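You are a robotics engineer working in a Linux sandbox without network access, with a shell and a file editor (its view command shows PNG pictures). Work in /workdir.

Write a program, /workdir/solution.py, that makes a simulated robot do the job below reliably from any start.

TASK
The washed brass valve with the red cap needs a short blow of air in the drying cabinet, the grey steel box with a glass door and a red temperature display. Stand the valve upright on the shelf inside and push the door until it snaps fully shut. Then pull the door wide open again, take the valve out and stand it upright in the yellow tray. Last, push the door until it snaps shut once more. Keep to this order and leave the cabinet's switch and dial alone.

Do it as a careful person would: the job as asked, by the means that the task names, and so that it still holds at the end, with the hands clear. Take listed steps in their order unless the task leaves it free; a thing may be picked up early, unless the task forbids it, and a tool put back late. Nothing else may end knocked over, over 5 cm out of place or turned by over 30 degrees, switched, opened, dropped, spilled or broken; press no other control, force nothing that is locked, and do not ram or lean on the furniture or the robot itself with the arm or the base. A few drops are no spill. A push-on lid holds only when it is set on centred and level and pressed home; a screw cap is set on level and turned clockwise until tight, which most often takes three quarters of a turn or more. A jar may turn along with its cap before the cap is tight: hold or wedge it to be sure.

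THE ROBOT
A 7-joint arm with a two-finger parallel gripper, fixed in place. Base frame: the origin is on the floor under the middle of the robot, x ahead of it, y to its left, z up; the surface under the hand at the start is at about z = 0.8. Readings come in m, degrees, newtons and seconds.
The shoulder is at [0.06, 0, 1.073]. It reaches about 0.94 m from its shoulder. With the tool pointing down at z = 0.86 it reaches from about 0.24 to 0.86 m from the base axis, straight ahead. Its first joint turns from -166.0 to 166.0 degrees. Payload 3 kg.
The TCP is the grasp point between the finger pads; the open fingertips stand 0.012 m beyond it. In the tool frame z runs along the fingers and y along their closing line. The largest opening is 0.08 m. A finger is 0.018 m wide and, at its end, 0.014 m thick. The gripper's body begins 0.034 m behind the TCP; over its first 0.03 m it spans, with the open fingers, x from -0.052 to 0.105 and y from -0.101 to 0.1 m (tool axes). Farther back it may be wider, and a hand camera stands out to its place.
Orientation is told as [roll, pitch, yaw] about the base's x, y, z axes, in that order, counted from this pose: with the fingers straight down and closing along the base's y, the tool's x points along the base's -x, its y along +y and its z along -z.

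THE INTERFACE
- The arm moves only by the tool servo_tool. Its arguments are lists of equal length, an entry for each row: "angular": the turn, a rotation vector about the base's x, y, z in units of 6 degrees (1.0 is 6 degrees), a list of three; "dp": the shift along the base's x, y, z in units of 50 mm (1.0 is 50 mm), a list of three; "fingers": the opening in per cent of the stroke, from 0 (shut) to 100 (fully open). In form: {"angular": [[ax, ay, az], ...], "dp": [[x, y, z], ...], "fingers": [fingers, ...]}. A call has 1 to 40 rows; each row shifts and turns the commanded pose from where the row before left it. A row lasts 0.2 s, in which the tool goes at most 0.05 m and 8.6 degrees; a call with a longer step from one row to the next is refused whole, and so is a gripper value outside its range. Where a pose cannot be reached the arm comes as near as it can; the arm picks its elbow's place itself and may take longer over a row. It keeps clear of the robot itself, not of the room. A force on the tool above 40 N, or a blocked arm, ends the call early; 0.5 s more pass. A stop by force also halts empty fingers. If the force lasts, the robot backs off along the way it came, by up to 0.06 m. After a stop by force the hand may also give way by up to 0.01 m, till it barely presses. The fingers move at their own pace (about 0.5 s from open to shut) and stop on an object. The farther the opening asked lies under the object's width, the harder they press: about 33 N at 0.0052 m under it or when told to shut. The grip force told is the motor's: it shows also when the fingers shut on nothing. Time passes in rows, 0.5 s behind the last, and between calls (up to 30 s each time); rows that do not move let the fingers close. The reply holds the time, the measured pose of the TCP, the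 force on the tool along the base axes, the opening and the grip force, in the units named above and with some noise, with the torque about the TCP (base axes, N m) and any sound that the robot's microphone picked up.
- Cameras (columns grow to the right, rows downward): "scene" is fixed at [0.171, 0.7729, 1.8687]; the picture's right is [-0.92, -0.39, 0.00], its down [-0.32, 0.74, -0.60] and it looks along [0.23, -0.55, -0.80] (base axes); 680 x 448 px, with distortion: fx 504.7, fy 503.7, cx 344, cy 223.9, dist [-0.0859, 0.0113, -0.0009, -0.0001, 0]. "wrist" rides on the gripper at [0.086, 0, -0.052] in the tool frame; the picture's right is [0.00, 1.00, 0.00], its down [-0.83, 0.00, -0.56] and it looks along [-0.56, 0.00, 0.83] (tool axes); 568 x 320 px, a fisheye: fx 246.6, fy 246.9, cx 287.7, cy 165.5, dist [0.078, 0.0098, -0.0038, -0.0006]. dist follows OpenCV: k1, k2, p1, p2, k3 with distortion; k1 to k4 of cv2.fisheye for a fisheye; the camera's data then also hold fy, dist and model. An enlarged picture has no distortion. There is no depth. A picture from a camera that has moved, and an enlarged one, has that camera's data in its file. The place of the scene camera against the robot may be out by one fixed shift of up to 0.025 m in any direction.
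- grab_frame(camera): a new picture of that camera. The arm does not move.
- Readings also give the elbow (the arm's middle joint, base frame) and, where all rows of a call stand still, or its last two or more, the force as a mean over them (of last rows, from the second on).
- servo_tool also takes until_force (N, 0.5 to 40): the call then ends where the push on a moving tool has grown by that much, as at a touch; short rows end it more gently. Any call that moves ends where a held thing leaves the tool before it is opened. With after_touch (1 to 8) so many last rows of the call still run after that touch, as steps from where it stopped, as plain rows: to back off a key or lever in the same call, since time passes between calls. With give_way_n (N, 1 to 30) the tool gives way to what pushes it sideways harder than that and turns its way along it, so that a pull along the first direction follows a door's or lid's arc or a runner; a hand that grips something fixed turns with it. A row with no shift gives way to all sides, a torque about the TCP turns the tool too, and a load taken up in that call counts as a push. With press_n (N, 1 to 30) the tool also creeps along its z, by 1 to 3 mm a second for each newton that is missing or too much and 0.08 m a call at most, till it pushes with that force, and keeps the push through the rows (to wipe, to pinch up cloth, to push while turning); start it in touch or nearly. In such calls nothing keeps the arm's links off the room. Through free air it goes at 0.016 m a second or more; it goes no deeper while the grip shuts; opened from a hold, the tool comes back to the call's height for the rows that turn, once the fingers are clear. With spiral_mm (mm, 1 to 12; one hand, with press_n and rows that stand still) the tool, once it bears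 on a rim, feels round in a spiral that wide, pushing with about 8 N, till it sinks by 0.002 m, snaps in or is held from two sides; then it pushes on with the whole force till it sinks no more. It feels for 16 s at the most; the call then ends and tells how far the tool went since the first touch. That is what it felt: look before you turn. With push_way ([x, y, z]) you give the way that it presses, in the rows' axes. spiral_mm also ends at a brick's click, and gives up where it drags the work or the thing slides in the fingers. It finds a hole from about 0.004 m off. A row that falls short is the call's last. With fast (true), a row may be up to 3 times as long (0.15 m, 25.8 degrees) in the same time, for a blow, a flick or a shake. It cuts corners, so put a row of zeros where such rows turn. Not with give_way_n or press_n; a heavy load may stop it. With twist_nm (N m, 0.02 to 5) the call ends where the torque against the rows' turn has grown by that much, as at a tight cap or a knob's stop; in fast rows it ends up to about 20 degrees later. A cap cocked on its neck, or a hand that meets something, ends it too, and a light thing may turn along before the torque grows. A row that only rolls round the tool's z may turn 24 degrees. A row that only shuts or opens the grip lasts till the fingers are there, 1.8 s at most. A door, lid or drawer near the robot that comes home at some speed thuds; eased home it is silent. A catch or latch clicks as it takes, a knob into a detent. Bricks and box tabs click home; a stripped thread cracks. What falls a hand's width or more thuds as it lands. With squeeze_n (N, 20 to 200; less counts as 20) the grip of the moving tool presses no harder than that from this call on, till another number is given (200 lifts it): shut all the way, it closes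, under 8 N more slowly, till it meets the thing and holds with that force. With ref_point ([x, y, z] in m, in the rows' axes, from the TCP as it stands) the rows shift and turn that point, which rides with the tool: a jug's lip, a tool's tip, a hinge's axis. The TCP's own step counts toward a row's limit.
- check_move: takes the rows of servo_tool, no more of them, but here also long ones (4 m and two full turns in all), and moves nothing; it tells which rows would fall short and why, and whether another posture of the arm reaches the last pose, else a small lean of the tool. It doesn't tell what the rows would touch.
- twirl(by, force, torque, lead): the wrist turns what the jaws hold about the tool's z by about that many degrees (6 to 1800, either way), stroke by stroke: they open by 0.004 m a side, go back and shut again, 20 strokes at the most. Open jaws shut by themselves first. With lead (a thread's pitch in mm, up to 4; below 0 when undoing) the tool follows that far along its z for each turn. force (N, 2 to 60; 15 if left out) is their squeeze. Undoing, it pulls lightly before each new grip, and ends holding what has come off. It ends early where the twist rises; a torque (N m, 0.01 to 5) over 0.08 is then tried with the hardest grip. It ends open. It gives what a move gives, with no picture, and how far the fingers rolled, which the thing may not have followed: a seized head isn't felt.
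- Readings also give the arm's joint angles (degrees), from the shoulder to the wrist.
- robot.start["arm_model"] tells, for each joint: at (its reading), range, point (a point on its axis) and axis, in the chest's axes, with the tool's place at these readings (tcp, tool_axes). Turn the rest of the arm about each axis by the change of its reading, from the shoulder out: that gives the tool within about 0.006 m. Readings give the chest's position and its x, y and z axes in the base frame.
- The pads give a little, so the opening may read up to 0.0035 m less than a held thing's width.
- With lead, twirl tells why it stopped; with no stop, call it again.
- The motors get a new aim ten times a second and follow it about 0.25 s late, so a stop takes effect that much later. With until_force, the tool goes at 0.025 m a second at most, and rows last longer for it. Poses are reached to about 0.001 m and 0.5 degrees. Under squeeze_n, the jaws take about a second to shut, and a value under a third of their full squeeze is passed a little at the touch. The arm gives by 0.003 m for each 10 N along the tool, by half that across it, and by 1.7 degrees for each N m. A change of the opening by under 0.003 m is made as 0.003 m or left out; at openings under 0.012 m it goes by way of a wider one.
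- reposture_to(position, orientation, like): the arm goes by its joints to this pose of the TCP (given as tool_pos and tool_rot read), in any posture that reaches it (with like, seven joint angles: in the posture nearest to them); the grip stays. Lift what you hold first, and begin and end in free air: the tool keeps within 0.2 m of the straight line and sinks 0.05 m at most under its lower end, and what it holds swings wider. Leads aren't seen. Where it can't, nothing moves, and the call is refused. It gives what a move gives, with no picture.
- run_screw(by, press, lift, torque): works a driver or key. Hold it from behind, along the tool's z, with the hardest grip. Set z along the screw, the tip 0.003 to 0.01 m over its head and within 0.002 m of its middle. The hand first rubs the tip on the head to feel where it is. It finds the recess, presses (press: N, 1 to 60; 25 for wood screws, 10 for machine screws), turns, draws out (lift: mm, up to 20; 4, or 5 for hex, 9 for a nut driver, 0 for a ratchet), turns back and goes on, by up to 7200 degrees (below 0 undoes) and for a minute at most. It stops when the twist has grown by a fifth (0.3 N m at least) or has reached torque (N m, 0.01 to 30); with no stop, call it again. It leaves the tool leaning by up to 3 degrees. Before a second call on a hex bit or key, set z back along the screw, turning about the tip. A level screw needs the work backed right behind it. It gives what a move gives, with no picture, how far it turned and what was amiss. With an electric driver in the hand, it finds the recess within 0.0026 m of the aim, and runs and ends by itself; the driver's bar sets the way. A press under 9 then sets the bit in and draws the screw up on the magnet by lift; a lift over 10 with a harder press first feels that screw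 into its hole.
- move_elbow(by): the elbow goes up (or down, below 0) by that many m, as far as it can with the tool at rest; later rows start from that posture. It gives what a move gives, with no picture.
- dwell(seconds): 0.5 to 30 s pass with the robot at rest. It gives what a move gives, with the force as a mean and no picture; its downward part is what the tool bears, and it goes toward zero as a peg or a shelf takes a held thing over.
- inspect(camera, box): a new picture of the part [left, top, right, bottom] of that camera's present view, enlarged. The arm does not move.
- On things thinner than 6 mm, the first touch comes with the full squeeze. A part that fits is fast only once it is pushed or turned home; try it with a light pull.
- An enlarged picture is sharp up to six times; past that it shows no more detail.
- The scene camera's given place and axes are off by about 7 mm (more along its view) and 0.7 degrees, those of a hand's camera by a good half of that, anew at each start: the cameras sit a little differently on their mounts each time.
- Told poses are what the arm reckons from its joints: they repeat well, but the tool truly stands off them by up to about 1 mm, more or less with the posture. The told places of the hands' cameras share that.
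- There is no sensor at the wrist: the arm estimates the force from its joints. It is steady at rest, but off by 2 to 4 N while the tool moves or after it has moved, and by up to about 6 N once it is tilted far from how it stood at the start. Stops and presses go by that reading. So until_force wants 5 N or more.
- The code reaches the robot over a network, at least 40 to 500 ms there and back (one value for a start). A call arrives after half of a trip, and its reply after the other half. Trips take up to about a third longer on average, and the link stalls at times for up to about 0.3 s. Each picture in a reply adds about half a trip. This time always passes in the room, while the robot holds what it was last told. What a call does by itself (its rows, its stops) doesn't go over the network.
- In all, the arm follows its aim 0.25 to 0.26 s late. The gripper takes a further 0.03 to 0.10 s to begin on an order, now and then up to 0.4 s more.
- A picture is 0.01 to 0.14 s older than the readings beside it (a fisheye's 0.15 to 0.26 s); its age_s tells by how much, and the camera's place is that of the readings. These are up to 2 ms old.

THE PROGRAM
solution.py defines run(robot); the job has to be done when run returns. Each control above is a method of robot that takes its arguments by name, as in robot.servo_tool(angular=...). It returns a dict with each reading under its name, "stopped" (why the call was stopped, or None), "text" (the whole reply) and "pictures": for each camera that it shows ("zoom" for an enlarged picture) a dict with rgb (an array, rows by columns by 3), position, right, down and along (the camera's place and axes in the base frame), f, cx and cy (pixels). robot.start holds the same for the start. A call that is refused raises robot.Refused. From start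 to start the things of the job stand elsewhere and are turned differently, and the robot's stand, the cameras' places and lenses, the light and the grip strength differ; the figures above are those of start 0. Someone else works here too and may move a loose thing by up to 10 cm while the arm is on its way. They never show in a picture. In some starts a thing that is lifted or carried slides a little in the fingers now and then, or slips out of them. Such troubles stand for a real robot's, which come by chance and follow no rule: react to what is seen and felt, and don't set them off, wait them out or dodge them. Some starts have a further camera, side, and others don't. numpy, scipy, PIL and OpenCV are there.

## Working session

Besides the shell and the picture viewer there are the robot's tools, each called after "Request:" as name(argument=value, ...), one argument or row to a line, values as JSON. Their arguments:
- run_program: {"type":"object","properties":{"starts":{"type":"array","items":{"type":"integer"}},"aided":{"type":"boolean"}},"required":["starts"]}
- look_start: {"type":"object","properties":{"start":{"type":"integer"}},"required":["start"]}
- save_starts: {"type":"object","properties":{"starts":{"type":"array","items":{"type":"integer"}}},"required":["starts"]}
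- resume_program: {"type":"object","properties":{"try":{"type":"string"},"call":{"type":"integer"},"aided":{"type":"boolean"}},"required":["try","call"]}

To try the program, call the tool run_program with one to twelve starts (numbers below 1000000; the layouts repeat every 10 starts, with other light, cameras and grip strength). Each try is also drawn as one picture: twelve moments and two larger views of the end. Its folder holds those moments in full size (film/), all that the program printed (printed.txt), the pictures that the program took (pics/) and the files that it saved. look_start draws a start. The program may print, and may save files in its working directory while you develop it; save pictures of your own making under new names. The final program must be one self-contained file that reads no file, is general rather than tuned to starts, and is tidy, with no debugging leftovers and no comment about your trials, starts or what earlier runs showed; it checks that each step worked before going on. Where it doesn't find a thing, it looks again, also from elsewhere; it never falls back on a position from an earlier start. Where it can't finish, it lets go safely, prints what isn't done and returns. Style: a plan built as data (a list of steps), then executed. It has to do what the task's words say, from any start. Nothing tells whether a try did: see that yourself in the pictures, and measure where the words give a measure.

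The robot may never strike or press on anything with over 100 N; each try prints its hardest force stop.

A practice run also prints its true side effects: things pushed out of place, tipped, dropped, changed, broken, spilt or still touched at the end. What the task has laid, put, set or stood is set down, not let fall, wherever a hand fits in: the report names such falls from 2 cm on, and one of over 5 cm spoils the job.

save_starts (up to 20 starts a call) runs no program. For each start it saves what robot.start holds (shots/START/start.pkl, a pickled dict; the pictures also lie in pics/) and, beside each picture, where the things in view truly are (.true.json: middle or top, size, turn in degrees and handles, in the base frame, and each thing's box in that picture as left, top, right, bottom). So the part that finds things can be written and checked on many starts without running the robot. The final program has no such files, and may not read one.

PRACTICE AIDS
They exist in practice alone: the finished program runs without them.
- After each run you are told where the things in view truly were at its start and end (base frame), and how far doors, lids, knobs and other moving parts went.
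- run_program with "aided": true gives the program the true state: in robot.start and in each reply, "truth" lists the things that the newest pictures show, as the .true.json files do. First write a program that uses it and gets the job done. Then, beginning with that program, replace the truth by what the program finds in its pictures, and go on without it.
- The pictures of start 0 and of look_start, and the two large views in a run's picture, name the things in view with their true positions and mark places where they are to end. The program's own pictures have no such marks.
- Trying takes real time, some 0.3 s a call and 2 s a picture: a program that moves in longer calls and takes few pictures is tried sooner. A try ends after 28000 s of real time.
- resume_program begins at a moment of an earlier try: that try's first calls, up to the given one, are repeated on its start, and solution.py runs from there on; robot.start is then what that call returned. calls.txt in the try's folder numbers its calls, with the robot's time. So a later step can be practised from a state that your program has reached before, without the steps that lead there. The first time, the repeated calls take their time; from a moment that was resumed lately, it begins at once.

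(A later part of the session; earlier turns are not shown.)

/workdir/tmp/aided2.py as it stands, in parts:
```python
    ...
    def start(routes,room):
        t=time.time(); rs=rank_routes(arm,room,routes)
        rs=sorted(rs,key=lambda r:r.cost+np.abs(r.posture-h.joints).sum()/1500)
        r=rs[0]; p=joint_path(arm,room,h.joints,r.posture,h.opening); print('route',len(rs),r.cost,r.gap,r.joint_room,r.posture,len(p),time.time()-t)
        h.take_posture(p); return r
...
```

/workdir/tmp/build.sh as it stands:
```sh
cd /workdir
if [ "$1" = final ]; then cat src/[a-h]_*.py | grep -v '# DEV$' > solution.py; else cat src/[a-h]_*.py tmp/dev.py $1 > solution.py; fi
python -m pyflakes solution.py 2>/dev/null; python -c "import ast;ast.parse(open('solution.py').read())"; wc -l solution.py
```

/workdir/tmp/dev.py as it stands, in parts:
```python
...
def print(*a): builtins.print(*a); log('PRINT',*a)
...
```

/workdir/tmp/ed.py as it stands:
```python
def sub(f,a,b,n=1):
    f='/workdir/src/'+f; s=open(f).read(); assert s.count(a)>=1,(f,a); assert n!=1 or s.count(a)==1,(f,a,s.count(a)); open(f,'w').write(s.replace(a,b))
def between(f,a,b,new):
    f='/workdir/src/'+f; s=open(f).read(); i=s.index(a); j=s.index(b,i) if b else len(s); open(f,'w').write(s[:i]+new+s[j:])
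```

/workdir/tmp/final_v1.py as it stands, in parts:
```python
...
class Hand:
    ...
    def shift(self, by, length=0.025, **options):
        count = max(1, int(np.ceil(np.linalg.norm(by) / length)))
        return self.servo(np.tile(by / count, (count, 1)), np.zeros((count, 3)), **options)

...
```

Request:
run_program(
  starts=[200,201,202,203,204,205,206,207,208,209],
)

```text
start 200: the program ran to its end; ended at 304 s after 172 calls; force stops 0; side effects: none; picture: runs/015_start200/film.png
truly, at the start (base frame, m): relief valve middle [0.45, 0.294, 0.845], turned 5.0 degrees; drying shelf top [0.693, 0.566, 0.886], turned -45.0 degrees; dryer door middle [0.309, 0.472, 0.98], turned to 100.0 degrees (shut 0.0, open 110.0); stripped parts tray top [0.909, -0.004, 0.804], turned -22.0 degrees; setting cap middle [0.45, 0.294, 0.903], turned to 0.0 degrees (shut 0.0, open 180.0); shop rag middle [0.17, 0.67, 0.801], its own corners [[0.315, 0.685, 0.801], [0.167, 0.809, 0.806], [0.038, 0.662, 0.801], [0.186, 0.536, 0.801]], 100% lying open
truly, at the end (base frame, m): relief valve middle [0.85, 0.016, 0.849], turned -37.0 degrees; drying shelf top [0.693, 0.566, 0.886], turned -45.0 degrees; dryer door middle [0.588, 0.458, 0.98], turned to -0.0 degrees (shut 0.0, open 110.0); stripped parts tray top [0.909, -0.004, 0.804], turned -22.0 degrees; setting cap middle [0.85, 0.016, 0.906], turned to 0.0 degrees (shut 0.0, open 180.0); used valve ball middle [0.788, -0.008, 0.826], turned 158.0 degrees; used valve ball middle [0.723, 0.018, 0.826], turned 158.0 degrees; dryer heat dial middle [0.759, 0.284, 1.01], turned to 0.0 degrees (shut 0.0, open 120.0); used rack piston middle [0.83, 0.082, 0.837], turned 158.0 degrees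; used rack piston middle [0.761, 0.111, 0.837], turned 158.0 degrees; valve disc middle [0.89, -0.05, 0.812], turned 158.0 degrees; valve disc middle [0.92, 0.024, 0.812], turned 158.0 degrees; stripped parts tray middle [0.909, -0.004, 0.812], turned -22.0 degrees; fan switch middle [0.759, 0.284, 0.9], turned to 90.0 degrees (shut 0.0, open 90.0); shaft key middle [1.027, -0.084, 0.812], turned -22.0 degrees; shaft key middle [1.012, -0.121, 0.812], turned -22.0 degrees
truly, parts that move: dryer door turns from 0 (shut) to 110 (open) degrees: 100 at the start, -0 to 100.6 on the way, -0 at the end; setting cap turns from 0 (shut) to 180 (open) degrees: 0 at the start, 0 to 0 on the way, 0 at the end; dryer heat dial turns from 0 (shut) to 120 (open) degrees: 0 at the start, 0 to 0 on the way, 0 at the end; fan switch turns from 0 (shut) to 90 (open) degrees: 90 at the start, 90 to 90 on the way, 90 at the end; coil button slides from 0 (shut) to 4 (open) mm: -0 at the start, -0 to -0 on the way, -0 at the end; bath start button slides from 0 (shut) to 4 (open) mm: -0 at the start, -0 to -0 on the way, -0 at the end
All steps are done.

start 201: the program ran to its end; ended at 365 s after 165 calls; force stops 0; side effects: none; picture: runs/015_start201/film.png
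truly, at the start (base frame, m): relief valve middle [0.507, -0.067, 0.845], turned -131.0 degrees; drying shelf top [0.778, -0.269, 0.886], turned -135.0 degrees; dryer door middle [0.684, 0.115, 0.98], turned to 100.0 degrees (shut 0.0, open 110.0); stripped parts tray top [0.289, -0.39, 0.804], turned -135.0 degrees; setting cap middle [0.507, -0.067, 0.903], turned to 0.0 degrees (shut 0.0, open 180.0); dryer heat dial middle [0.496, -0.335, 1.01], turned to 0.0 degrees (shut 0.0, open 120.0); used valve ball middle [0.381, -0.227, 0.826], turned 45.0 degrees; fan switch middle [0.496, -0.335, 0.9], turned to 90.0 degrees (shut 0.0, open 90.0); used valve ball middle [0.332, -0.277, 0.826], turned 45.0 degrees; used rack piston middle [0.452, -0.298, 0.837], turned 45.0 degrees
truly, at the end (base frame, m): relief valve middle [0.24, -0.499, 0.849], turned -144.0 degrees; drying shelf top [0.778, -0.269, 0.886], turned -135.0 degrees; dryer door middle [0.67, -0.164, 0.98], turned to -0.0 degrees (shut 0.0, open 110.0); stripped parts tray top [0.289, -0.39, 0.804], turned -135.0 degrees; setting cap middle [0.24, -0.499, 0.906], turned to 0.0 degrees (shut 0.0, open 180.0); shaft key middle [0.169, -0.467, 0.812], turned -135.0 degrees; shaft key middle [0.141, -0.439, 0.812], turned -135.0 degrees; valve disc middle [0.254, -0.354, 0.812], turned 45.0 degrees; valve disc middle [0.31, -0.411, 0.812], turned 45.0 degrees; stripped parts tray middle [0.289, -0.39, 0.812], turned -135.0 degrees; dryer heat dial middle [0.496, -0.335, 1.01], turned to 0.0 degrees (shut 0.0, open 120.0); used valve ball middle [0.332, -0.277, 0.826], turned 45.0 degrees; used rack piston middle [0.399, -0.351, 0.837], turned 45.0 degrees; coil button middle [0.354, -0.651, 0.853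], slid to -0.0 (shut 0.0, open 0.004); fan switch middle [0.496, -0.335, 0.9], turned to 90.0 degrees (shut 0.0, open 90.0); used valve ball middle [0.381, -0.227, 0.826], turned 45.0 degrees
truly, parts that move: dryer door turns from 0 (shut) to 110 (open) degrees: 100 at the start, 0 to 100 on the way, -0 at the end; setting cap turns from 0 (shut) to 180 (open) degrees: 0 at the start, 0 to 0 on the way, 0 at the end; dryer heat dial turns from 0 (shut) to 120 (open) degrees: 0 at the start, 0 to 0 on the way, 0 at the end; fan switch turns from 0 (shut) to 90 (open) degrees: 90 at the start, 90 to 90 on the way, 90 at the end; coil button slides from 0 (shut) to 4 (open) mm: -0 at the start, -0 to -0 on the way, -0 at the end; bath start button slides from 0 (shut) to 4 (open) mm: -0 at the start, -0 to -0 on the way, -0 at the end
All steps are done.

start 202: the program ran to its end; ended at 294 s after 176 calls; force stops 0; side effects: none; picture: runs/015_start202/film.png
truly, at the start (base frame, m): relief valve middle [0.383, 0.363, 0.845], turned -142.0 degrees; drying shelf top [0.622, 0.636, 0.886], turned -45.0 degrees; dryer door middle [0.238, 0.543, 0.98], turned to 100.0 degrees (shut 0.0, open 110.0); stripped parts tray top [0.82, 0.033, 0.804], turned 150.0 degrees; setting cap middle [0.383, 0.363, 0.903], turned to 0.0 degrees (shut 0.0, open 180.0); dryer heat dial middle [0.688, 0.355, 1.01], turned to 0.0 degrees (shut 0.0, open 120.0)
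truly, at the end (base frame, m): relief valve middle [0.724, 0.042, 0.849], turned -165.0 degrees; drying shelf top [0.622, 0.636, 0.886], turned -45.0 degrees; dryer door middle [0.517, 0.528, 0.98], turned to -0.0 degrees (shut 0.0, open 110.0); stripped parts tray top [0.82, 0.033, 0.804], turned 150.0 degrees; setting cap middle [0.724, 0.042, 0.906], turned to 0.0 degrees (shut 0.0, open 180.0); shaft key middle [0.713, 0.129, 0.812], turned 150.0 degrees; shaft key middle [0.733, 0.163, 0.812], turned 150.0 degrees; valve disc middle [0.805, 0.007, 0.812], turned -30.0 degrees; dryer heat dial middle [0.688, 0.355, 1.01], turned to 0.0 degrees (shut 0.0, open 120.0); stripped parts tray middle [0.82, 0.033, 0.812], turned 150.0 degrees; valve disc middle [0.844, 0.077, 0.812], turned -30.0 degrees; fan switch middle [0.688, 0.355, 0.9], turned to 90.0 degrees (shut 0.0, open 90.0); used rack piston middle [0.886, -0.062, 0.837], turned -30.0 degrees; used valve ball middle [0.94, 0.022, 0.826], turned -30.0 degrees; used rack piston middle [0.951, -0.099, 0.837], turned -30.0 degrees; used valve ball middle [1.001, -0.013, 0.826], turned -30.0 degrees
truly, parts that move: dryer door turns from 0 (shut) to 110 (open) degrees: 100 at the start, -0 to 100.6 on the way, -0 at the end; setting cap turns from 0 (shut) to 180 (open) degrees: 0 at the start, 0 to 0 on the way, 0 at the end; dryer heat dial turns from 0 (shut) to 120 (open) degrees: 0 at the start, 0 to 0 on the way, 0 at the end; fan switch turns from 0 (shut) to 90 (open) degrees: 90 at the start, 90 to 90 on the way, 90 at the end; coil button slides from 0 (shut) to 4 (open) mm: -0 at the start, -0 to -0 on the way, -0 at the end; bath start button slides from 0 (shut) to 4 (open) mm: -0 at the start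, -0 to -0 on the way, -0 at the end
All steps are done.

start 203: the program ran to its end; ended at 547 s after 341 calls; force stops 0; side effects: none; picture: runs/015_start203/film.png
truly, at the start (base frame, m): relief valve middle [0.523, -0.112, 0.845], turned -80.0 degrees; drying shelf top [0.849, -0.339, 0.886], turned -135.0 degrees; dryer door middle [0.755, 0.044, 0.98], turned to 100.0 degrees (shut 0.0, open 110.0); stripped parts tray top [0.284, -0.461, 0.804], turned 48.0 degrees; dryer heat dial middle [0.567, -0.406, 1.01], turned to 0.0 degrees (shut 0.0, open 120.0); valve disc middle [0.262, -0.441, 0.812], turned -132.0 degrees; fan switch middle [0.567, -0.406, 0.9], turned to 90.0 degrees (shut 0.0, open 90.0); shaft key middle [0.401, -0.377, 0.812], turned 48.0 degrees; stripped parts tray middle [0.284, -0.461, 0.812], turned 48.0 degrees; shaft key middle [0.43, -0.404, 0.812], turned 48.0 degrees; valve disc middle [0.321, -0.495, 0.812], turned -132.0 degrees; used rack piston middle [0.177, -0.505, 0.837], turned -132.0 degrees; used valve ball middle [0.247, -0.576, 0.826], turned -132.0 degrees; setting cap middle [0.523, -0.112, 0.903], turned to 0.0 degrees (shut 0.0, open 180.0)
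truly, at the end (base frame, m): relief valve middle [0.299, -0.368, 0.849], turned -141.0 degrees; drying shelf top [0.849, -0.339, 0.886], turned -135.0 degrees; dryer door middle [0.741, -0.234, 0.98], turned to -0.0 degrees (shut 0.0, open 110.0); stripped parts tray top [0.284, -0.461, 0.804], turned 48.0 degrees; setting cap middle [0.299, -0.368, 0.906], turned to 0.0 degrees (shut 0.0, open 180.0); valve disc middle [0.262, -0.441, 0.812], turned -132.0 degrees; shaft key middle [0.401, -0.377, 0.812], turned 48.0 degrees; dryer heat dial middle [0.567, -0.406, 1.01], turned to 0.0 degrees (shut 0.0, open 120.0); stripped parts tray middle [0.284, -0.461, 0.812], turned 48.0 degrees; valve disc middle [0.321, -0.495, 0.812], turned -132.0 degrees; shaft key middle [0.43, -0.404, 0.812], turned 48.0 degrees; used rack piston middle [0.177, -0.505, 0.837], turned -132.0 degrees; fan switch middle [0.567, -0.406, 0.9], turned to 90.0 degrees (shut 0.0, open 90.0); used valve ball middle [0.247, -0.576, 0.826], turned -132.0 degrees; used rack piston middle [0.126, -0.561, 0.837], turned -132.0 degrees; used valve ball middle [0.2, -0.628, 0.826], turned -132.0 degrees
truly, parts that move: dryer door turns from 0 (shut) to 110 (open) degrees: 100 at the start, 0 to 100.1 on the way, -0 at the end; dryer heat dial turns from 0 (shut) to 120 (open) degrees: 0 at the start, 0 to 0 on the way, 0 at the end; fan switch turns from 0 (shut) to 90 (open) degrees: 90 at the start, 90 to 90 on the way, 90 at the end; setting cap turns from 0 (shut) to 180 (open) degrees: 0 at the start, 0 to 0.6 on the way, 0 at the end; coil button slides from 0 (shut) to 4 (open) mm: -0 at the start, -0 to -0 on the way, -0 at the end; bath start button slides from 0 (shut) to 4 (open)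 mm: -0 at the start, -0 to -0 on the way, -0 at the end
Looking for the valve again: the valve is not in the fingers.
Looking for the valve again: the valve is no longer where it was.
Looking for the valve again: the valve is not in the fingers.
All steps are done.

start 204: the program ran to its end; ended at 305 s after 183 calls; force stops 1, the hardest at 40 N; side effects: none; picture: runs/015_start204/film.png
truly, at the start (base frame, m): relief valve middle [0.578, -0.013, 0.845], turned -167.0 degrees; drying shelf top [0.813, -0.233, 0.886], turned -135.0 degrees; dryer door middle [0.72, 0.15, 0.98], turned to 100.0 degrees (shut 0.0, open 110.0); stripped parts tray top [0.19, -0.407, 0.804], turned 39.0 degrees; setting cap middle [0.578, -0.013, 0.903], turned to 0.0 degrees (shut 0.0, open 180.0)
truly, at the end (base frame, m): relief valve middle [0.221, -0.332, 0.849], turned 125.0 degrees; drying shelf top [0.813, -0.233, 0.886], turned -135.0 degrees; dryer door middle [0.705, -0.128, 0.98], turned to -0.0 degrees (shut 0.0, open 110.0); stripped parts tray top [0.19, -0.407, 0.804], turned 39.0 degrees; setting cap middle [0.221, -0.332, 0.906], turned to 0.0 degrees (shut 0.0, open 180.0); valve disc middle [0.171, -0.383, 0.812], turned -141.0 degrees; shaft key middle [0.318, -0.341, 0.812], turned 39.0 degrees; stripped parts tray middle [0.19, -0.407, 0.812], turned 39.0 degrees; valve disc middle [0.222, -0.445, 0.812], turned -141.0 degrees; shaft key middle [0.343, -0.372, 0.812], turned 39.0 degrees; used rack piston middle [0.077, -0.434, 0.837], turned -141.0 degrees; dryer heat dial middle [0.532, -0.3, 1.01], turned to 0.0 degrees (shut 0.0, open 120.0); used valve ball middle [0.137, -0.515, 0.826], turned -141.0 degrees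; used rack piston middle [0.019, -0.482, 0.837], turned -141.0 degrees; fan switch middle [0.532, -0.3, 0.9], turned to 90.0 degrees (shut 0.0, open 90.0); used valve ball middle [0.083, -0.559, 0.826], turned -141.0 degrees
truly, parts that move: dryer door turns from 0 (shut) to 110 (open) degrees: 100 at the start, -0 to 100 on the way, -0 at the end; setting cap turns from 0 (shut) to 180 (open) degrees: 0 at the start, 0 to 0 on the way, 0 at the end; dryer heat dial turns from 0 (shut) to 120 (open) degrees: 0 at the start, 0 to 0 on the way, 0 at the end; fan switch turns from 0 (shut) to 90 (open) degrees: 90 at the start, 90 to 90 on the way, 90 at the end; coil button slides from 0 (shut) to 4 (open) mm: -0 at the start, -0 to -0 on the way, -0 at the end; bath start button slides from 0 (shut) to 4 (open) mm: -0 at the start, -0 to -0 on the way, -0 at the end
All steps are done.

start 205: the program ran to its end; ended at 327 s after 179 calls; force stops 0; side effects: none; picture: runs/015_start205/film.png
truly, at the start (base frame, m): relief valve middle [0.467, 0.111, 0.845], turned 132.0 degrees; drying shelf top [0.74, 0.26, 0.886], turned -90.0 degrees; dryer door middle [0.402, 0.465, 0.98], turned to 100.0 degrees (shut 0.0, open 110.0); stripped parts tray top [0.495, -0.398, 0.804], turned -55.0 degrees; setting cap middle [0.467, 0.111, 0.903], turned to 0.0 degrees (shut 0.0, open 180.0)
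truly, at the end (base frame, m): relief valve middle [0.591, -0.469, 0.849], turned 120.0 degrees; drying shelf top [0.74, 0.26, 0.886], turned -90.0 degrees; dryer door middle [0.589, 0.258, 0.98], turned to -0.0 degrees (shut 0.0, open 110.0); stripped parts tray top [0.495, -0.398, 0.804], turned -55.0 degrees; setting cap middle [0.591, -0.469, 0.906], turned to 0.0 degrees (shut 0.0, open 180.0); valve disc middle [0.52, -0.381, 0.812], turned 125.0 degrees; stripped parts tray middle [0.495, -0.398, 0.812], turned -55.0 degrees; valve disc middle [0.454, -0.427, 0.812], turned 125.0 degrees; shaft key middle [0.551, -0.529, 0.812], turned -55.0 degrees; shaft key middle [0.519, -0.553, 0.812], turned -55.0 degrees; used rack piston middle [0.475, -0.283, 0.837], turned 125.0 degrees; coil button middle [0.711, -0.31, 0.853], slid to -0.0 (shut 0.0, open 0.004); used valve ball middle [0.391, -0.337, 0.826], turned 125.0 degrees; used valve ball middle [0.35, -0.28, 0.826], turned 125.0 degrees; used rack piston middle [0.432, -0.222, 0.837], turned 125.0 degrees; plate switch middle [0.578, -0.77, 0.872], turned to 0.0 degrees (shut 0.0, open 90.0)
truly, parts that move: dryer door turns from 0 (shut) to 110 (open) degrees: 100 at the start, -0 to 100 on the way, -0 at the end; setting cap turns from 0 (shut) to 180 (open) degrees: 0 at the start, 0 to 0 on the way, 0 at the end; dryer heat dial turns from 0 (shut) to 120 (open) degrees: 0 at the start, 0 to 0 on the way, 0 at the end; fan switch turns from 0 (shut) to 90 (open) degrees: 90 at the start, 90 to 90 on the way, 90 at the end; coil button slides from 0 (shut) to 4 (open) mm: -0 at the start, -0 to -0 on the way, -0 at the end; plate switch turns from 0 (shut) to 90 (open) degrees: 0 at the start, 0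 to 0 on the way, 0 at the end; bath start button slides from 0 (shut) to 4 (open) mm: -0 at the start, -0 to -0 on the way, -0 at the end
All steps are done.

start 206: the program ran to its end; ended at 324 s after 174 calls; force stops 0; side effects: none; picture: runs/015_start206/film.png
truly, at the start (base frame, m): relief valve middle [0.512, 0.226, 0.845], turned 24.0 degrees; drying shelf top [0.693, 0.566, 0.886], turned -45.0 degrees; dryer door middle [0.309, 0.472, 0.98], turned to 100.0 degrees (shut 0.0, open 110.0); stripped parts tray top [0.92, -0.074, 0.804], turned 137.0 degrees; setting cap middle [0.512, 0.226, 0.903], turned to 0.0 degrees (shut 0.0, open 180.0); dryer heat dial middle [0.759, 0.284, 1.01], turned to 0.0 degrees (shut 0.0, open 120.0); fan switch middle [0.759, 0.284, 0.9], turned to 90.0 degrees (shut 0.0, open 90.0)
truly, at the end (base frame, m): relief valve middle [0.795, -0.006, 0.849], turned -21.0 degrees; dryer door middle [0.588, 0.458, 0.98], turned to -0.0 degrees (shut 0.0, open 110.0); stripped parts tray top [0.92, -0.074, 0.804], turned 137.0 degrees; setting cap middle [0.795, -0.006, 0.906], turned to 0.0 degrees (shut 0.0, open 180.0); dryer heat dial middle [0.759, 0.284, 1.01], turned to 0.0 degrees (shut 0.0, open 120.0); shaft key middle [0.837, 0.043, 0.812], turned 137.0 degrees; shaft key middle [0.865, 0.072, 0.812], turned 137.0 degrees; valve disc middle [0.9, -0.096, 0.812], turned -43.0 degrees; fan switch middle [0.759, 0.284, 0.9], turned to 90.0 degrees (shut 0.0, open 90.0); stripped parts tray middle [0.92, -0.074, 0.812], turned 137.0 degrees; valve disc middle [0.954, -0.038, 0.812], turned -43.0 degrees; used rack piston middle [0.963, -0.182, 0.837], turned -43.0 degrees; used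 valve ball middle [1.035, -0.112, 0.826], turned -43.0 degrees
truly, parts that move: dryer door turns from 0 (shut) to 110 (open) degrees: 100 at the start, 0 to 100.9 on the way, -0 at the end; setting cap turns from 0 (shut) to 180 (open) degrees: 0 at the start, 0 to 0 on the way, 0 at the end; dryer heat dial turns from 0 (shut) to 120 (open) degrees: 0 at the start, 0 to 0 on the way, 0 at the end; fan switch turns from 0 (shut) to 90 (open) degrees: 90 at the start, 90 to 90 on the way, 90 at the end; coil button slides from 0 (shut) to 4 (open) mm: -0 at the start, -0 to -0 on the way, -0 at the end; bath start button slides from 0 (shut) to 4 (open) mm: -0 at the start, -0 to -0 on the way, -0 at the end
All steps are done.

start 207: the program ran to its end; ended at 633 s after 394 calls; force stops 0; side effects: none; picture: runs/015_start207/film.png
truly, at the start (base frame, m): relief valve middle [0.302, 0.497, 0.845], turned 129.0 degrees; drying shelf top [0.622, 0.636, 0.886], turned -45.0 degrees; dryer door middle [0.238, 0.543, 0.98], turned to 100.0 degrees (shut 0.0, open 110.0); stripped parts tray top [0.779, 0.094, 0.804], turned 141.0 degrees; setting cap middle [0.302, 0.497, 0.903], turned to 0.0 degrees (shut 0.0, open 180.0); dryer heat dial middle [0.688, 0.355, 1.01], turned to 0.0 degrees (shut 0.0, open 120.0); bath start button middle [0.248, 0.814, 0.86], slid to -0.0 (shut 0.0, open 0.004)
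truly, at the end (base frame, m): relief valve middle [0.627, 0.167, 0.849], turned 117.0 degrees; drying shelf top [0.622, 0.636, 0.886], turned -45.0 degrees; dryer door middle [0.517, 0.528, 0.98], turned to -0.0 degrees (shut 0.0, open 110.0); stripped parts tray top [0.779, 0.094, 0.804], turned 141.0 degrees; setting cap middle [0.627, 0.167, 0.906], turned to 10.9 degrees (shut 0.0, open 180.0); dryer heat dial middle [0.688, 0.355, 1.01], turned to 0.0 degrees (shut 0.0, open 120.0); fan switch middle [0.688, 0.355, 0.9], turned to 90.0 degrees (shut 0.0, open 90.0); shaft key middle [0.688, 0.205, 0.812], turned 141.0 degrees; shaft key middle [0.713, 0.236, 0.812], turned 141.0 degrees; valve disc middle [0.76, 0.071, 0.812], turned -39.0 degrees; stripped parts tray middle [0.779, 0.094, 0.812], turned 141.0 degrees; valve disc middle [0.81, 0.133, 0.812], turned -39.0 degrees; used rack piston middle [0.829, -0.011, 0.837], turned -39.0 degrees; used valve ball middle [0.896, 0.064, 0.826], turned -39.0 degrees
truly, parts that move: dryer door turns from 0 (shut) to 110 (open) degrees: 100 at the start, -0 to 100.7 on the way, -0 at the end; setting cap turns from 0 (shut) to 180 (open) degrees: 0 at the start, 0 to 12.3 on the way, 10.9 at the end; dryer heat dial turns from 0 (shut) to 120 (open) degrees: 0 at the start, 0 to 0 on the way, 0 at the end; bath start button slides from 0 (shut) to 4 (open) mm: -0 at the start, -0 to -0 on the way, -0 at the end; fan switch turns from 0 (shut) to 90 (open) degrees: 90 at the start, 90 to 90 on the way, 90 at the end; coil button slides from 0 (shut) to 4 (open) mm: -0 at the start, -0 to -0 on the way, -0 at the end
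Looking for the valve again: the valve is not in the fingers.
Looking for the valve again: the valve is not in the fingers.
Looking for the valve again: the valve is no longer where it was.
Looking for the valve again: the valve is not in the fingers.
Looking for the valve again: the valve is not in the fingers.
Looking for the valve again: the valve is not in the fingers.
All steps are done.

start 208: the program ran to its end; ended at 329 s after 175 calls; force stops 0; side effects: none; picture: runs/015_start208/film.png
truly, at the start (base frame, m): relief valve middle [0.488, 0.379, 0.845], turned 102.0 degrees; drying shelf top [0.622, 0.636, 0.886], turned -45.0 degrees; dryer door middle [0.238, 0.543, 0.98], turned to 100.0 degrees (shut 0.0, open 110.0); stripped parts tray top [0.912, 0.003, 0.804], turned -56.0 degrees; setting cap middle [0.488, 0.379, 0.903], turned to 0.0 degrees (shut 0.0, open 180.0); dryer heat dial middle [0.688, 0.355, 1.01], turned to 0.0 degrees (shut 0.0, open 120.0)
truly, at the end (base frame, m): relief valve middle [0.941, -0.051, 0.849], turned 66.0 degrees; drying shelf top [0.622, 0.636, 0.886], turned -45.0 degrees; dryer door middle [0.517, 0.528, 0.98], turned to -0.0 degrees (shut 0.0, open 110.0); stripped parts tray top [0.912, 0.003, 0.804], turned -56.0 degrees; setting cap middle [0.941, -0.051, 0.906], turned to 0.0 degrees (shut 0.0, open 180.0); used valve ball middle [0.809, 0.066, 0.826], turned 124.0 degrees; valve disc middle [0.871, -0.025, 0.812], turned 124.0 degrees; stripped parts tray middle [0.912, 0.003, 0.812], turned -56.0 degrees; used valve ball middle [0.769, 0.123, 0.826], turned 124.0 degrees; valve disc middle [0.937, 0.02, 0.812], turned 124.0 degrees; shaft key middle [0.933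, -0.152, 0.812], turned -56.0 degrees; used rack piston middle [0.894, 0.118, 0.837], turned 124.0 degrees; shaft key middle [0.966, -0.13, 0.812], turned -56.0 degrees; used rack piston middle [0.852, 0.18, 0.837], turned 124.0 degrees; coil button middle [1.004, 0.212, 0.853], slid to -0.0 (shut 0.0, open 0.004); dryer heat dial middle [0.688, 0.355, 1.01], turned to 0.0 degrees (shut 0.0, open 120.0)
truly, parts that move: dryer door turns from 0 (shut) to 110 (open) degrees: 100 at the start, -0 to 100.4 on the way, -0 at the end; setting cap turns from 0 (shut) to 180 (open) degrees: 0 at the start, 0 to 0 on the way, 0 at the end; dryer heat dial turns from 0 (shut) to 120 (open) degrees: 0 at the start, 0 to 0 on the way, 0 at the end; fan switch turns from 0 (shut) to 90 (open) degrees: 90 at the start, 90 to 90 on the way, 90 at the end; coil button slides from 0 (shut) to 4 (open) mm: -0 at the start, -0 to -0 on the way, -0 at the end; bath start button slides from 0 (shut) to 4 (open) mm: -0 at the start, -0 to -0 on the way, -0 at the end; plate switch turns from 0 (shut) to 90 (open) degrees: 0 at the start, 0 to 0 on the way, 0 at the end
All steps are done.

start 209: the program ran to its end; ended at 745 s after 359 calls; force stops 0; side effects: none; picture: runs/015_start209/film.png
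truly, at the start (base frame, m): relief valve middle [0.371, 0.306, 0.845], turned -135.0 degrees; drying shelf top [0.74, 0.26, 0.886], turned -90.0 degrees; dryer door middle [0.402, 0.465, 0.98], turned to 100.0 degrees (shut 0.0, open 110.0); stripped parts tray top [0.494, -0.302, 0.804], turned -111.0 degrees; setting cap middle [0.371, 0.306, 0.903], turned to 0.0 degrees (shut 0.0, open 180.0)
truly, at the end (base frame, m): relief valve middle [0.489, -0.453, 0.849], turned -174.0 degrees; drying shelf top [0.74, 0.26, 0.886], turned -90.0 degrees; dryer door middle [0.589, 0.258, 0.98], turned to -0.0 degrees (shut 0.0, open 110.0); stripped parts tray top [0.494, -0.302, 0.804], turned -111.0 degrees; setting cap middle [0.489, -0.453, 0.906], turned to 0.0 degrees (shut 0.0, open 180.0); shaft key middle [0.416, -0.422, 0.812], turned -111.0 degrees; shaft key middle [0.378, -0.407, 0.812], turned -111.0 degrees; valve disc middle [0.447, -0.284, 0.812], turned 69.0 degrees; valve disc middle [0.522, -0.313, 0.812], turned 69.0 degrees; stripped parts tray middle [0.494, -0.302, 0.812], turned -111.0 degrees; used valve ball middle [0.487, -0.181, 0.826], turned 69.0 degrees; used rack piston middle [0.579, -0.222, 0.837], turned 69.0 degrees; coil button middle [0.711, -0.31, 0.853], slid to -0.0 (shut 0.0, open 0.004); used valve ball middle [0.512, -0.116, 0.826], turned 69.0 degrees; used rack piston middle [0.606, -0.152, 0.837], turned 69.0 degrees
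truly, parts that move: dryer door turns from 0 (shut) to 110 (open) degrees: 100 at the start, -0 to 100 on the way, -0 at the end; setting cap turns from 0 (shut) to 180 (open) degrees: 0 at the start, 0 to 0.4 on the way, 0 at the end; dryer heat dial turns from 0 (shut) to 120 (open) degrees: 0 at the start, 0 to 0 on the way, 0 at the end; fan switch turns from 0 (shut) to 90 (open) degrees: 90 at the start, 90 to 90 on the way, 90 at the end; plate switch turns from 0 (shut) to 90 (open) degrees: 0 at the start, 0 to 0 on the way, 0 at the end; coil button slides from 0 (shut) to 4 (open) mm: -0 at the start, -0 to -0 on the way, -0 at the end; bath start button slides from 0 (shut) to 4 (open) mm: -0 at the start, -0 to -0 on the way, -0 at the end
Looking for the valve again: the valve is not in the fingers.
Looking for the valve again: the valve is no longer where it was.
Looking for the valve again: the valve is not in the fingers.
Looking for the valve again: the valve is no longer where it was.
Looking for the valve again: the valve is not in the fingers.
Looking for the valve again: the valve is no longer where it was.
Looking for the valve again: the valve is not in the fingers.
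All steps are done.
```

```bash
cd /workdir; ls runs/015_start204 runs/015_start204/film; head -3 runs/015_start204/calls.txt | cut -c1-200; grep -n -i "stop\|force" runs/015_start204/calls.txt | cut -c1-220 | head -20; ls runs/015_start204/pics | head -70 | tr '\n' ' '
```

```text
runs/015_start204:
calls.txt
film
film.png
pics
printed.txt
solution.py

runs/015_start204/film:
00_0s.png
01_22s.png
02_39s.png
03_67s.png
04_85s.png
05_109s.png
06_129s.png
07_152s.png
08_179s.png
09_228s.png
10_268s.png
11_305s.png
1 2.0 s servo_tool
2 3.5 s reposture_to
3 4.9 s reposture_to
000_scene.json 000_scene.png 000_side.json 000_side.png 000_wrist.json 000_wrist.png 004_wrist.json 004_wrist.png 011_wrist.json 011_wrist.png 012_zoom.json 012_zoom.png 016_wrist.json 016_wrist.png 017_zoom.json 017_zoom.png 022_wrist.json 022_wrist.png 023_zoom.json 023_zoom.png 028_wrist.json 028_wrist.png 032_wrist.json 032_wrist.png 039_wrist.json 039_wrist.png 041_wrist.json 041_wrist.png 045_wrist.json 045_wrist.png 047_wrist.json 047_wrist.png 049_wrist.json 049_wrist.png 052_wrist.json 052_wrist.png 054_wrist.json 054_wrist.png 056_wrist.json 056_wrist.png 064_wrist.json 064_wrist.png 094_wrist.json 094_wrist.png 130_wrist.json 130_wrist.png 134_wrist.json 134_wrist.png 137_wrist.json 137_wrist.png 139_wrist.json 139_wrist.png 143_wrist.json 143_wrist.png 148_wrist.json 148_wrist.png 150_wrist.json 150_wrist.png 154_wrist.json 154_wrist.png 156_wrist.json 156_wrist.png 158_wrist.json 158_wrist.png 160_wrist.json 160_wrist.png 163_wrist.json 163_wrist.png 165_wrist.json 165_wrist.png 
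```

```bash
cd /workdir && sh tmp/build.sh
```

```text
2067 solution.py
```

Request:
run_program(
  starts=[204],
  aided=true,
)

```text
start 204: the program ran to its end; ended at 317 s after 188 calls; force stops 0; side effects: none; picture: runs/016_start204/film.png
truly, at the start (base frame, m): relief valve middle [0.578, -0.013, 0.845], turned -167.0 degrees; drying shelf top [0.813, -0.233, 0.886], turned -135.0 degrees; dryer door middle [0.72, 0.15, 0.98], turned to 100.0 degrees (shut 0.0, open 110.0); stripped parts tray top [0.19, -0.407, 0.804], turned 39.0 degrees; setting cap middle [0.578, -0.013, 0.903], turned to 0.0 degrees (shut 0.0, open 180.0)
truly, at the end (base frame, m): relief valve middle [0.22, -0.328, 0.849], turned 121.0 degrees; drying shelf top [0.813, -0.233, 0.886], turned -135.0 degrees; dryer door middle [0.705, -0.128, 0.98], turned to -0.0 degrees (shut 0.0, open 110.0); stripped parts tray top [0.19, -0.407, 0.804], turned 39.0 degrees; setting cap middle [0.22, -0.328, 0.906], turned to 0.0 degrees (shut 0.0, open 180.0); valve disc middle [0.171, -0.383, 0.812], turned -141.0 degrees; shaft key middle [0.318, -0.341, 0.812], turned 39.0 degrees; stripped parts tray middle [0.19, -0.407, 0.812], turned 39.0 degrees; valve disc middle [0.222, -0.445, 0.812], turned -141.0 degrees; shaft key middle [0.343, -0.372, 0.812], turned 39.0 degrees; used rack piston middle [0.077, -0.434, 0.837], turned -141.0 degrees; dryer heat dial middle [0.532, -0.3, 1.01], turned to 0.0 degrees (shut 0.0, open 120.0); used valve ball middle [0.137, -0.515, 0.826], turned -141.0 degrees; used rack piston middle [0.019, -0.482, 0.837], turned -141.0 degrees; fan switch middle [0.532, -0.3, 0.9], turned to 90.0 degrees (shut 0.0,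 open 90.0); used valve ball middle [0.083, -0.559, 0.826], turned -141.0 degrees
truly, parts that move: dryer door turns from 0 (shut) to 110 (open) degrees: 100 at the start, -0 to 100 on the way, -0 at the end; setting cap turns from 0 (shut) to 180 (open) degrees: 0 at the start, 0 to 0 on the way, 0 at the end; dryer heat dial turns from 0 (shut) to 120 (open) degrees: 0 at the start, 0 to 0 on the way, 0 at the end; fan switch turns from 0 (shut) to 90 (open) degrees: 90 at the start, 90 to 90 on the way, 90 at the end; coil button slides from 0 (shut) to 4 (open) mm: -0 at the start, -0 to -0 on the way, -0 at the end; bath start button slides from 0 (shut) to 4 (open) mm: -0 at the start, -0 to -0 on the way, -0 at the end
All steps are done.
```

```bash
cd /workdir && cp tmp/final_v1.py solution.py; r=$(ls -d runs/*_start204 | tail -1); echo $r; grep -n "passed its limit\|above 40\|limit" $r/log.txt | cut -c1-60; n=$(grep -n "passed its limit" $r/log.txt | head -1 | cut -d: -f1); [ -n "$n" ] && sed -n "$((n-12)),$((n+2))p" $r/log.txt | sed -e 's/, /,/g' -e 's/ w [0-9.]* [0-9.]* \[[-0-9,]*\]//' -e 's/V \[.*cap [^ ]*//' | cut -c1-170
```

```text
runs/016_start204
```

```bash
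cd /workdir && grep -A22 "^> press_home" runs/016_start204/log.txt | grep "^  #" | sed -e 's/, /,/g' -e 's/ w [0-9.]* [0-9.]* \[[-0-9,]*\]//' -e 's/V \[[^]]*\] tilt [0-9]* cap [^ ]*//' | cut -c1-130 | head -44; sed -n 64,96p runs/015_start204/calls.txt | awk '{printf "%s:%s%s ",$1,$2,substr($4,1,2)}'
```

```text
  #58 t 99.6 [0.5392,-0.1343,1.1437] [0.6,0.1,24.7] F [-1.2,0.5,1.3]  
  #59 t 101.3 [0.5786,-0.1987,1.1444] [0.5,-0.1,18.4] F [-1.6,4.2,0.6]  
  #60 t 102.3 [0.5792,-0.199,1.1443] [0.4,-0.1,18.5] F [-3.7,6.4,1.8]  
  #61 t 103.3 [0.5802,-0.1999,1.1445] [0.3,-0.1,18.5] F [-8.6,8.1,2.0]  
  #62 t 104.3 [0.5808,-0.2008,1.1442] [0.3,-0.1,18.5] F [-12.3,10.9,2.4]  
  #63 t 105.3 [0.5812,-0.2015,1.1445] [0.3,-0.1,18.5] F [-15.7,12.0,2.7]  
  #64 t 106.3 [0.5819,-0.2021,1.1443] [0.2,-0.1,18.5] F [-18.1,14.0,3.3]  
  #65 t 107.2 [0.584,-0.2043,1.1443] [0.2,-0.1,18.5] F [-15.4,12.6,3.0]  
  #66 t 108.2 [0.5852,-0.2057,1.1444] [0.3,-0.1,18.5] F [-15.2,12.6,2.9]  
  #67 t 109.2 [0.5868,-0.2068,1.1448] [0.3,-0.1,18.5] F [-15.3,12.4,2.4]  ['heard: click']
  #68 t 110.2 [0.588,-0.2081,1.1445] [0.3,-0.1,18.5] F [-17.3,13.6,3.3]  
  #69 t 111.2 [0.5883,-0.2085,1.1445] [0.3,-0.1,18.5] F [-20.4,15.6,3.7]  
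  #70 t 112.1 [0.5884,-0.2085,1.1445] [0.3,-0.1,18.4] F [-28.1,19.7,4.4]  
  #71 t 114.3 [0.5767,-0.1965,1.2034] [0.3,-0.1,18.3] F [-0.3,0.4,0.0]  
  #72 t 117.4 [0.3845,-0.2898,1.1926] [2.3,-2.4,-16.0] F [0.0,0.7,0.5]  
  #73 t 118.9 [0.2595,-0.2155,1.308] [-0.1,-7.3,-16.2] F [-0.4,0.9,-0.8]  
  #74 t 120.4 [0.2596,-0.2156,1.308] [-0.1,-7.2,-16.2] F [-0.5,0.9,-0.9]  
  #75 picture look_from/look  [-0.0]
  #167 t 292.2 [0.5409,-0.1354,1.1429] [0.2,0.1,-55.7] F [-0.8,-0.7,-0.5]  
  #168 t 294.0 [0.5802,-0.2,1.1433] [0.2,0.2,-61.9] F [-0.4,0.1,0.4]  
  #169 t 295.0 [0.5818,-0.2006,1.1434] [0.1,0.2,-61.9] F [-0.3,0.3,0.3]  
  #170 t 295.9 [0.5834,-0.2018,1.1433] [0.2,0.2,-61.9] F [-1.8,0.5,1.2]  
  #171 t 296.9 [0.5838,-0.2023,1.1433] [0.2,0.2,-61.8] F [-3.5,2.8,1.2]  
  #172 t 297.9 [0.5845,-0.2035,1.1431] [0.2,0.2,-61.7] F [-7.4,5.5,1.4]  
  #173 t 298.9 [0.585,-0.204,1.1431] [0.2,0.1,-61.6] F [-10.9,6.7,1.6]  
  #174 t 299.9 [0.5861,-0.2046,1.1433] [0.2,0.1,-61.5] F [-14.6,9.4,1.7]  
  #175 t 300.8 [0.5865,-0.2054,1.1432] [0.2,0.1,-61.4] F [-17.5,11.3,1.7]  
  #176 t 301.8 [0.5879,-0.2068,1.1433] [0.2,0.1,-61.3] F [-18.0,10.2,1.6]  
  #177 t 302.8 [0.5893,-0.2081,1.1435] [0.1,0.1,-61.3] F [-16.6,10.9,1.9]  
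  #178 t 303.8 [0.5906,-0.2099,1.1432] [0.1,0.1,-61.4] F [-16.7,9.7,2.0]  ['heard: click']
  #179 t 304.8 [0.5918,-0.211,1.1433] [0.1,0.1,-61.3] F [-17.3,11.1,1.7]  
  #180 t 305.7 [0.5927,-0.2121,1.1431] [0.1,0.1,-61.3] F [-20.1,11.1,1.5]  
  #181 t 306.7 [0.5928,-0.2121,1.1431] [0.2,0.1,-61.1] F [-27.9,16.0,2.5]  
  #182 t 308.9 [0.5778,-0.1975,1.2036] [0.3,0.0,-61.8] F [-0.4,-0.3,0.6]  
  #183 t 311.0 [0.3409,-0.2817,1.2052] [5.1,10.8,-27.6] F [0.8,0.4,-0.8]  
  #184 t 312.5 [0.2593,-0.2156,1.3079] [0.0,-7.0,-16.2] F [-0.4,0.8,0.7]  
  #185 t 314.1 [0.2597,-0.2152,1.308] [0.1,-7.0,-16.2] F [-0.5,0.6,0.7]  
64:109.0se 65:110.0se 66:111.0se 67:112.0se 68:113.0se 69:113.9se 70:114.9se 71:115.9se 72:118.1se 73:121.0re 74:122.6re 75:124.2se 76:124.2gr 77:127.0re 78:128.7re 79:130.2re 80:131.6se 81:135.8se 82:137.2se 83:138.9se 84:139.9se 85:140.9se 86:141.9se 87:142.8se 88:143.8se 89:144.8se 90:145.8se 91:146.8se 92:147.7se 93:148.8se 94:149.8se 95:151.2se 96:152.3se 
```

```bash
cd /workdir && awk 'NR>=80{printf "%s:%.1f%s ",$1,$2-p,substr($4,1,1)} {p=$2}' runs/015_start204/calls.txt; echo; cat > solution.py <<'EOF'
def run(robot):
    print(robot.start["text"][:420])
EOF
```

```text
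80:1.4s 81:4.2s 82:1.4s 83:1.7s 84:1.0s 85:1.0s 86:1.0s 87:0.9s 88:1.0s 89:1.0s 90:1.0s 91:1.0s 92:0.9s 93:1.1s 94:1.0s 95:1.4s 96:1.1s 97:3.9r 98:1.2r 99:1.4s 100:2.5s 101:8.6s 102:1.0s 103:2.3r 104:2.0r 105:1.6s 106:0.1g 107:2.3r 108:1.8r 109:0.0g 110:2.2r 111:1.9r 112:0.1g 113:2.7r 114:0.1g 115:2.1r 116:1.8r 117:0.1g 118:10.3r 119:2.0r 120:1.8r 121:0.1g 122:4.2s 123:0.1g 124:3.2s 125:1.6s 126:0.1g 127:1.3s 128:0.0g 129:3.7s 130:0.1g 131:3.8s 132:0.1g 133:3.3s 134:0.1g 135:0.8s 136:0.1g 137:1.3s 138:1.4s 139:2.6s 140:1.4s 141:3.0s 142:0.0g 143:1.9r 144:1.9r 145:1.9r 146:1.9r 147:1.4s 148:0.0g 149:3.2r 150:0.0g 151:2.1r 152:1.7r 153:1.9r 154:1.8r 155:0.1g 156:3.6r 157:2.4r 158:1.8r 159:2.4s 160:2.8s 161:8.5s 162:1.8s 163:1.0s 164:1.0s 165:0.9s 166:1.0s 167:1.0s 168:1.0s 169:1.0s 170:0.9s 171:1.1s 172:1.0s 173:1.0s 174:1.0s 175:1.0s 176:1.2s 177:2.0s 178:2.2r 179:1.5r 180:1.6s 181:0.0g 182:2.2r 183:0.1g 
```

Request:
resume_program(
  try="015_start204",
  call=176,
)

```text
start 204: the program ran to its end; ended at 296 s after 0 calls; force stops 1, the hardest at 40 N; side effects: dryer door is still touched; picture: runs/017_start204/film.png
truly, at the start (base frame, m): relief valve middle [0.578, -0.013, 0.845], turned -167.0 degrees; drying shelf top [0.813, -0.233, 0.886], turned -135.0 degrees; dryer door middle [0.72, 0.15, 0.98], turned to 100.0 degrees (shut 0.0, open 110.0); stripped parts tray top [0.19, -0.407, 0.804], turned 39.0 degrees; setting cap middle [0.578, -0.013, 0.903], turned to 0.0 degrees (shut 0.0, open 180.0)
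truly, at the end (base frame, m): relief valve middle [0.221, -0.332, 0.849], turned 125.0 degrees; drying shelf top [0.813, -0.233, 0.886], turned -135.0 degrees; dryer door middle [0.705, -0.128, 0.98], turned to -0.0 degrees (shut 0.0, open 110.0); stripped parts tray top [0.19, -0.407, 0.804], turned 39.0 degrees; dryer heat dial middle [0.532, -0.3, 1.01], turned to 0.0 degrees (shut 0.0, open 120.0); fan switch middle [0.532, -0.3, 0.9], turned to 90.0 degrees (shut 0.0, open 90.0); shaft key middle [0.343, -0.372, 0.812], turned 39.0 degrees; shaft key middle [0.318, -0.341, 0.812], turned 39.0 degrees
truly, parts that move: dryer door turns from 0 (shut) to 110 (open) degrees: 100 at the start, -0 to 100 on the way, -0 at the end; setting cap turns from 0 (shut) to 180 (open) degrees: 0 at the start, 0 to 0 on the way, 0 at the end; dryer heat dial turns from 0 (shut) to 120 (open) degrees: 0 at the start, 0 to 0 on the way, 0 at the end; fan switch turns from 0 (shut) to 90 (open) degrees: 90 at the start, 90 to 90 on the way, 90 at the end; bath start button slides from 0 (shut) to 4 (open) mm: -0 at the start, -0 to -0 on the way, -0 at the end
t: 295.6
tool_pos: [0.5924, -0.2123, 1.1431]
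tool_rot: [0.4, -0.1, -60.3]
ft_force: [-7.0, 4.8, 1.6]
ft_torque: [-0.06, 0.02, 0.07]
grip_width: 0.0
grasp_force: 0.0
joint angles: [12.7, 2.4, -35.1, 105.5, 1.7, 72.2, 37.4]
elbow: [0.1489, -0.0291, 1.3861]
joints allow a turn about the tool's z of: [80.0, -240.0]
chest position: [-0.0003, 0.0001, 1.073]
chest axes: [[1.0, 0.0, 0.0003], [0.0, 1.0, 0.0], [-0.0003, 0.0, 1
```

```bash
cd /workdir && cp tmp/final_v1.py solution.py && md5sum solution.py
```

```text
9706f162a46be24dc94f860417f76d1d  solution.py
```

```bash
cd /workdir && cat > tmp/e28.py <<'EOF'
exec(open('tmp/ed.py').read())
between('h_job.py','        enough = 35.0\n','    # ---- the steps of the plan','''        enough, step = 35.0, 0.002
        for _ in range(32):
            stopped = hand.shift(step * inward, 0.001)
            push, clicked = -hand.force @ inward, "heard: click" in hand.heard
            if stopped or push > enough:
                return clicked or (hand.position - shut[:3]) @ inward > -0.008
            if clicked:
                enough, step = min(enough, max(push + 7, 20.0)), 0.001
        return False

''')
EOF
python tmp/e28.py; sh tmp/build.sh final; diff tmp/final_v1.py solution.py; cp solution.py tmp/final_v2.py; md5sum solution.py
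```

```text
1998 solution.py
1881,1884c1881,1884
<         enough = 35.0
<         for _ in range(25):
<             stopped = hand.shift(0.002 * inward, 0.001)
<             push = -hand.force @ inward
---
>         enough, step = 35.0, 0.002
>         for _ in range(32):
>             stopped = hand.shift(step * inward, 0.001)
>             push, clicked = -hand.force @ inward, "heard: click" in hand.heard
1886,1888c1886,1888
<                 return (hand.position - shut[:3]) @ inward > -0.008 or "heard: click" in hand.heard
<             if "heard: click" in hand.heard:
<                 enough = min(enough, max(push + 7, 20.0))
---
>                 return clicked or (hand.position - shut[:3]) @ inward > -0.008
>             if clicked:
>                 enough, step = min(enough, max(push + 7, 20.0)), 0.001
2752ad6d96abfa24ba331e928e99e66c  solution.py
```

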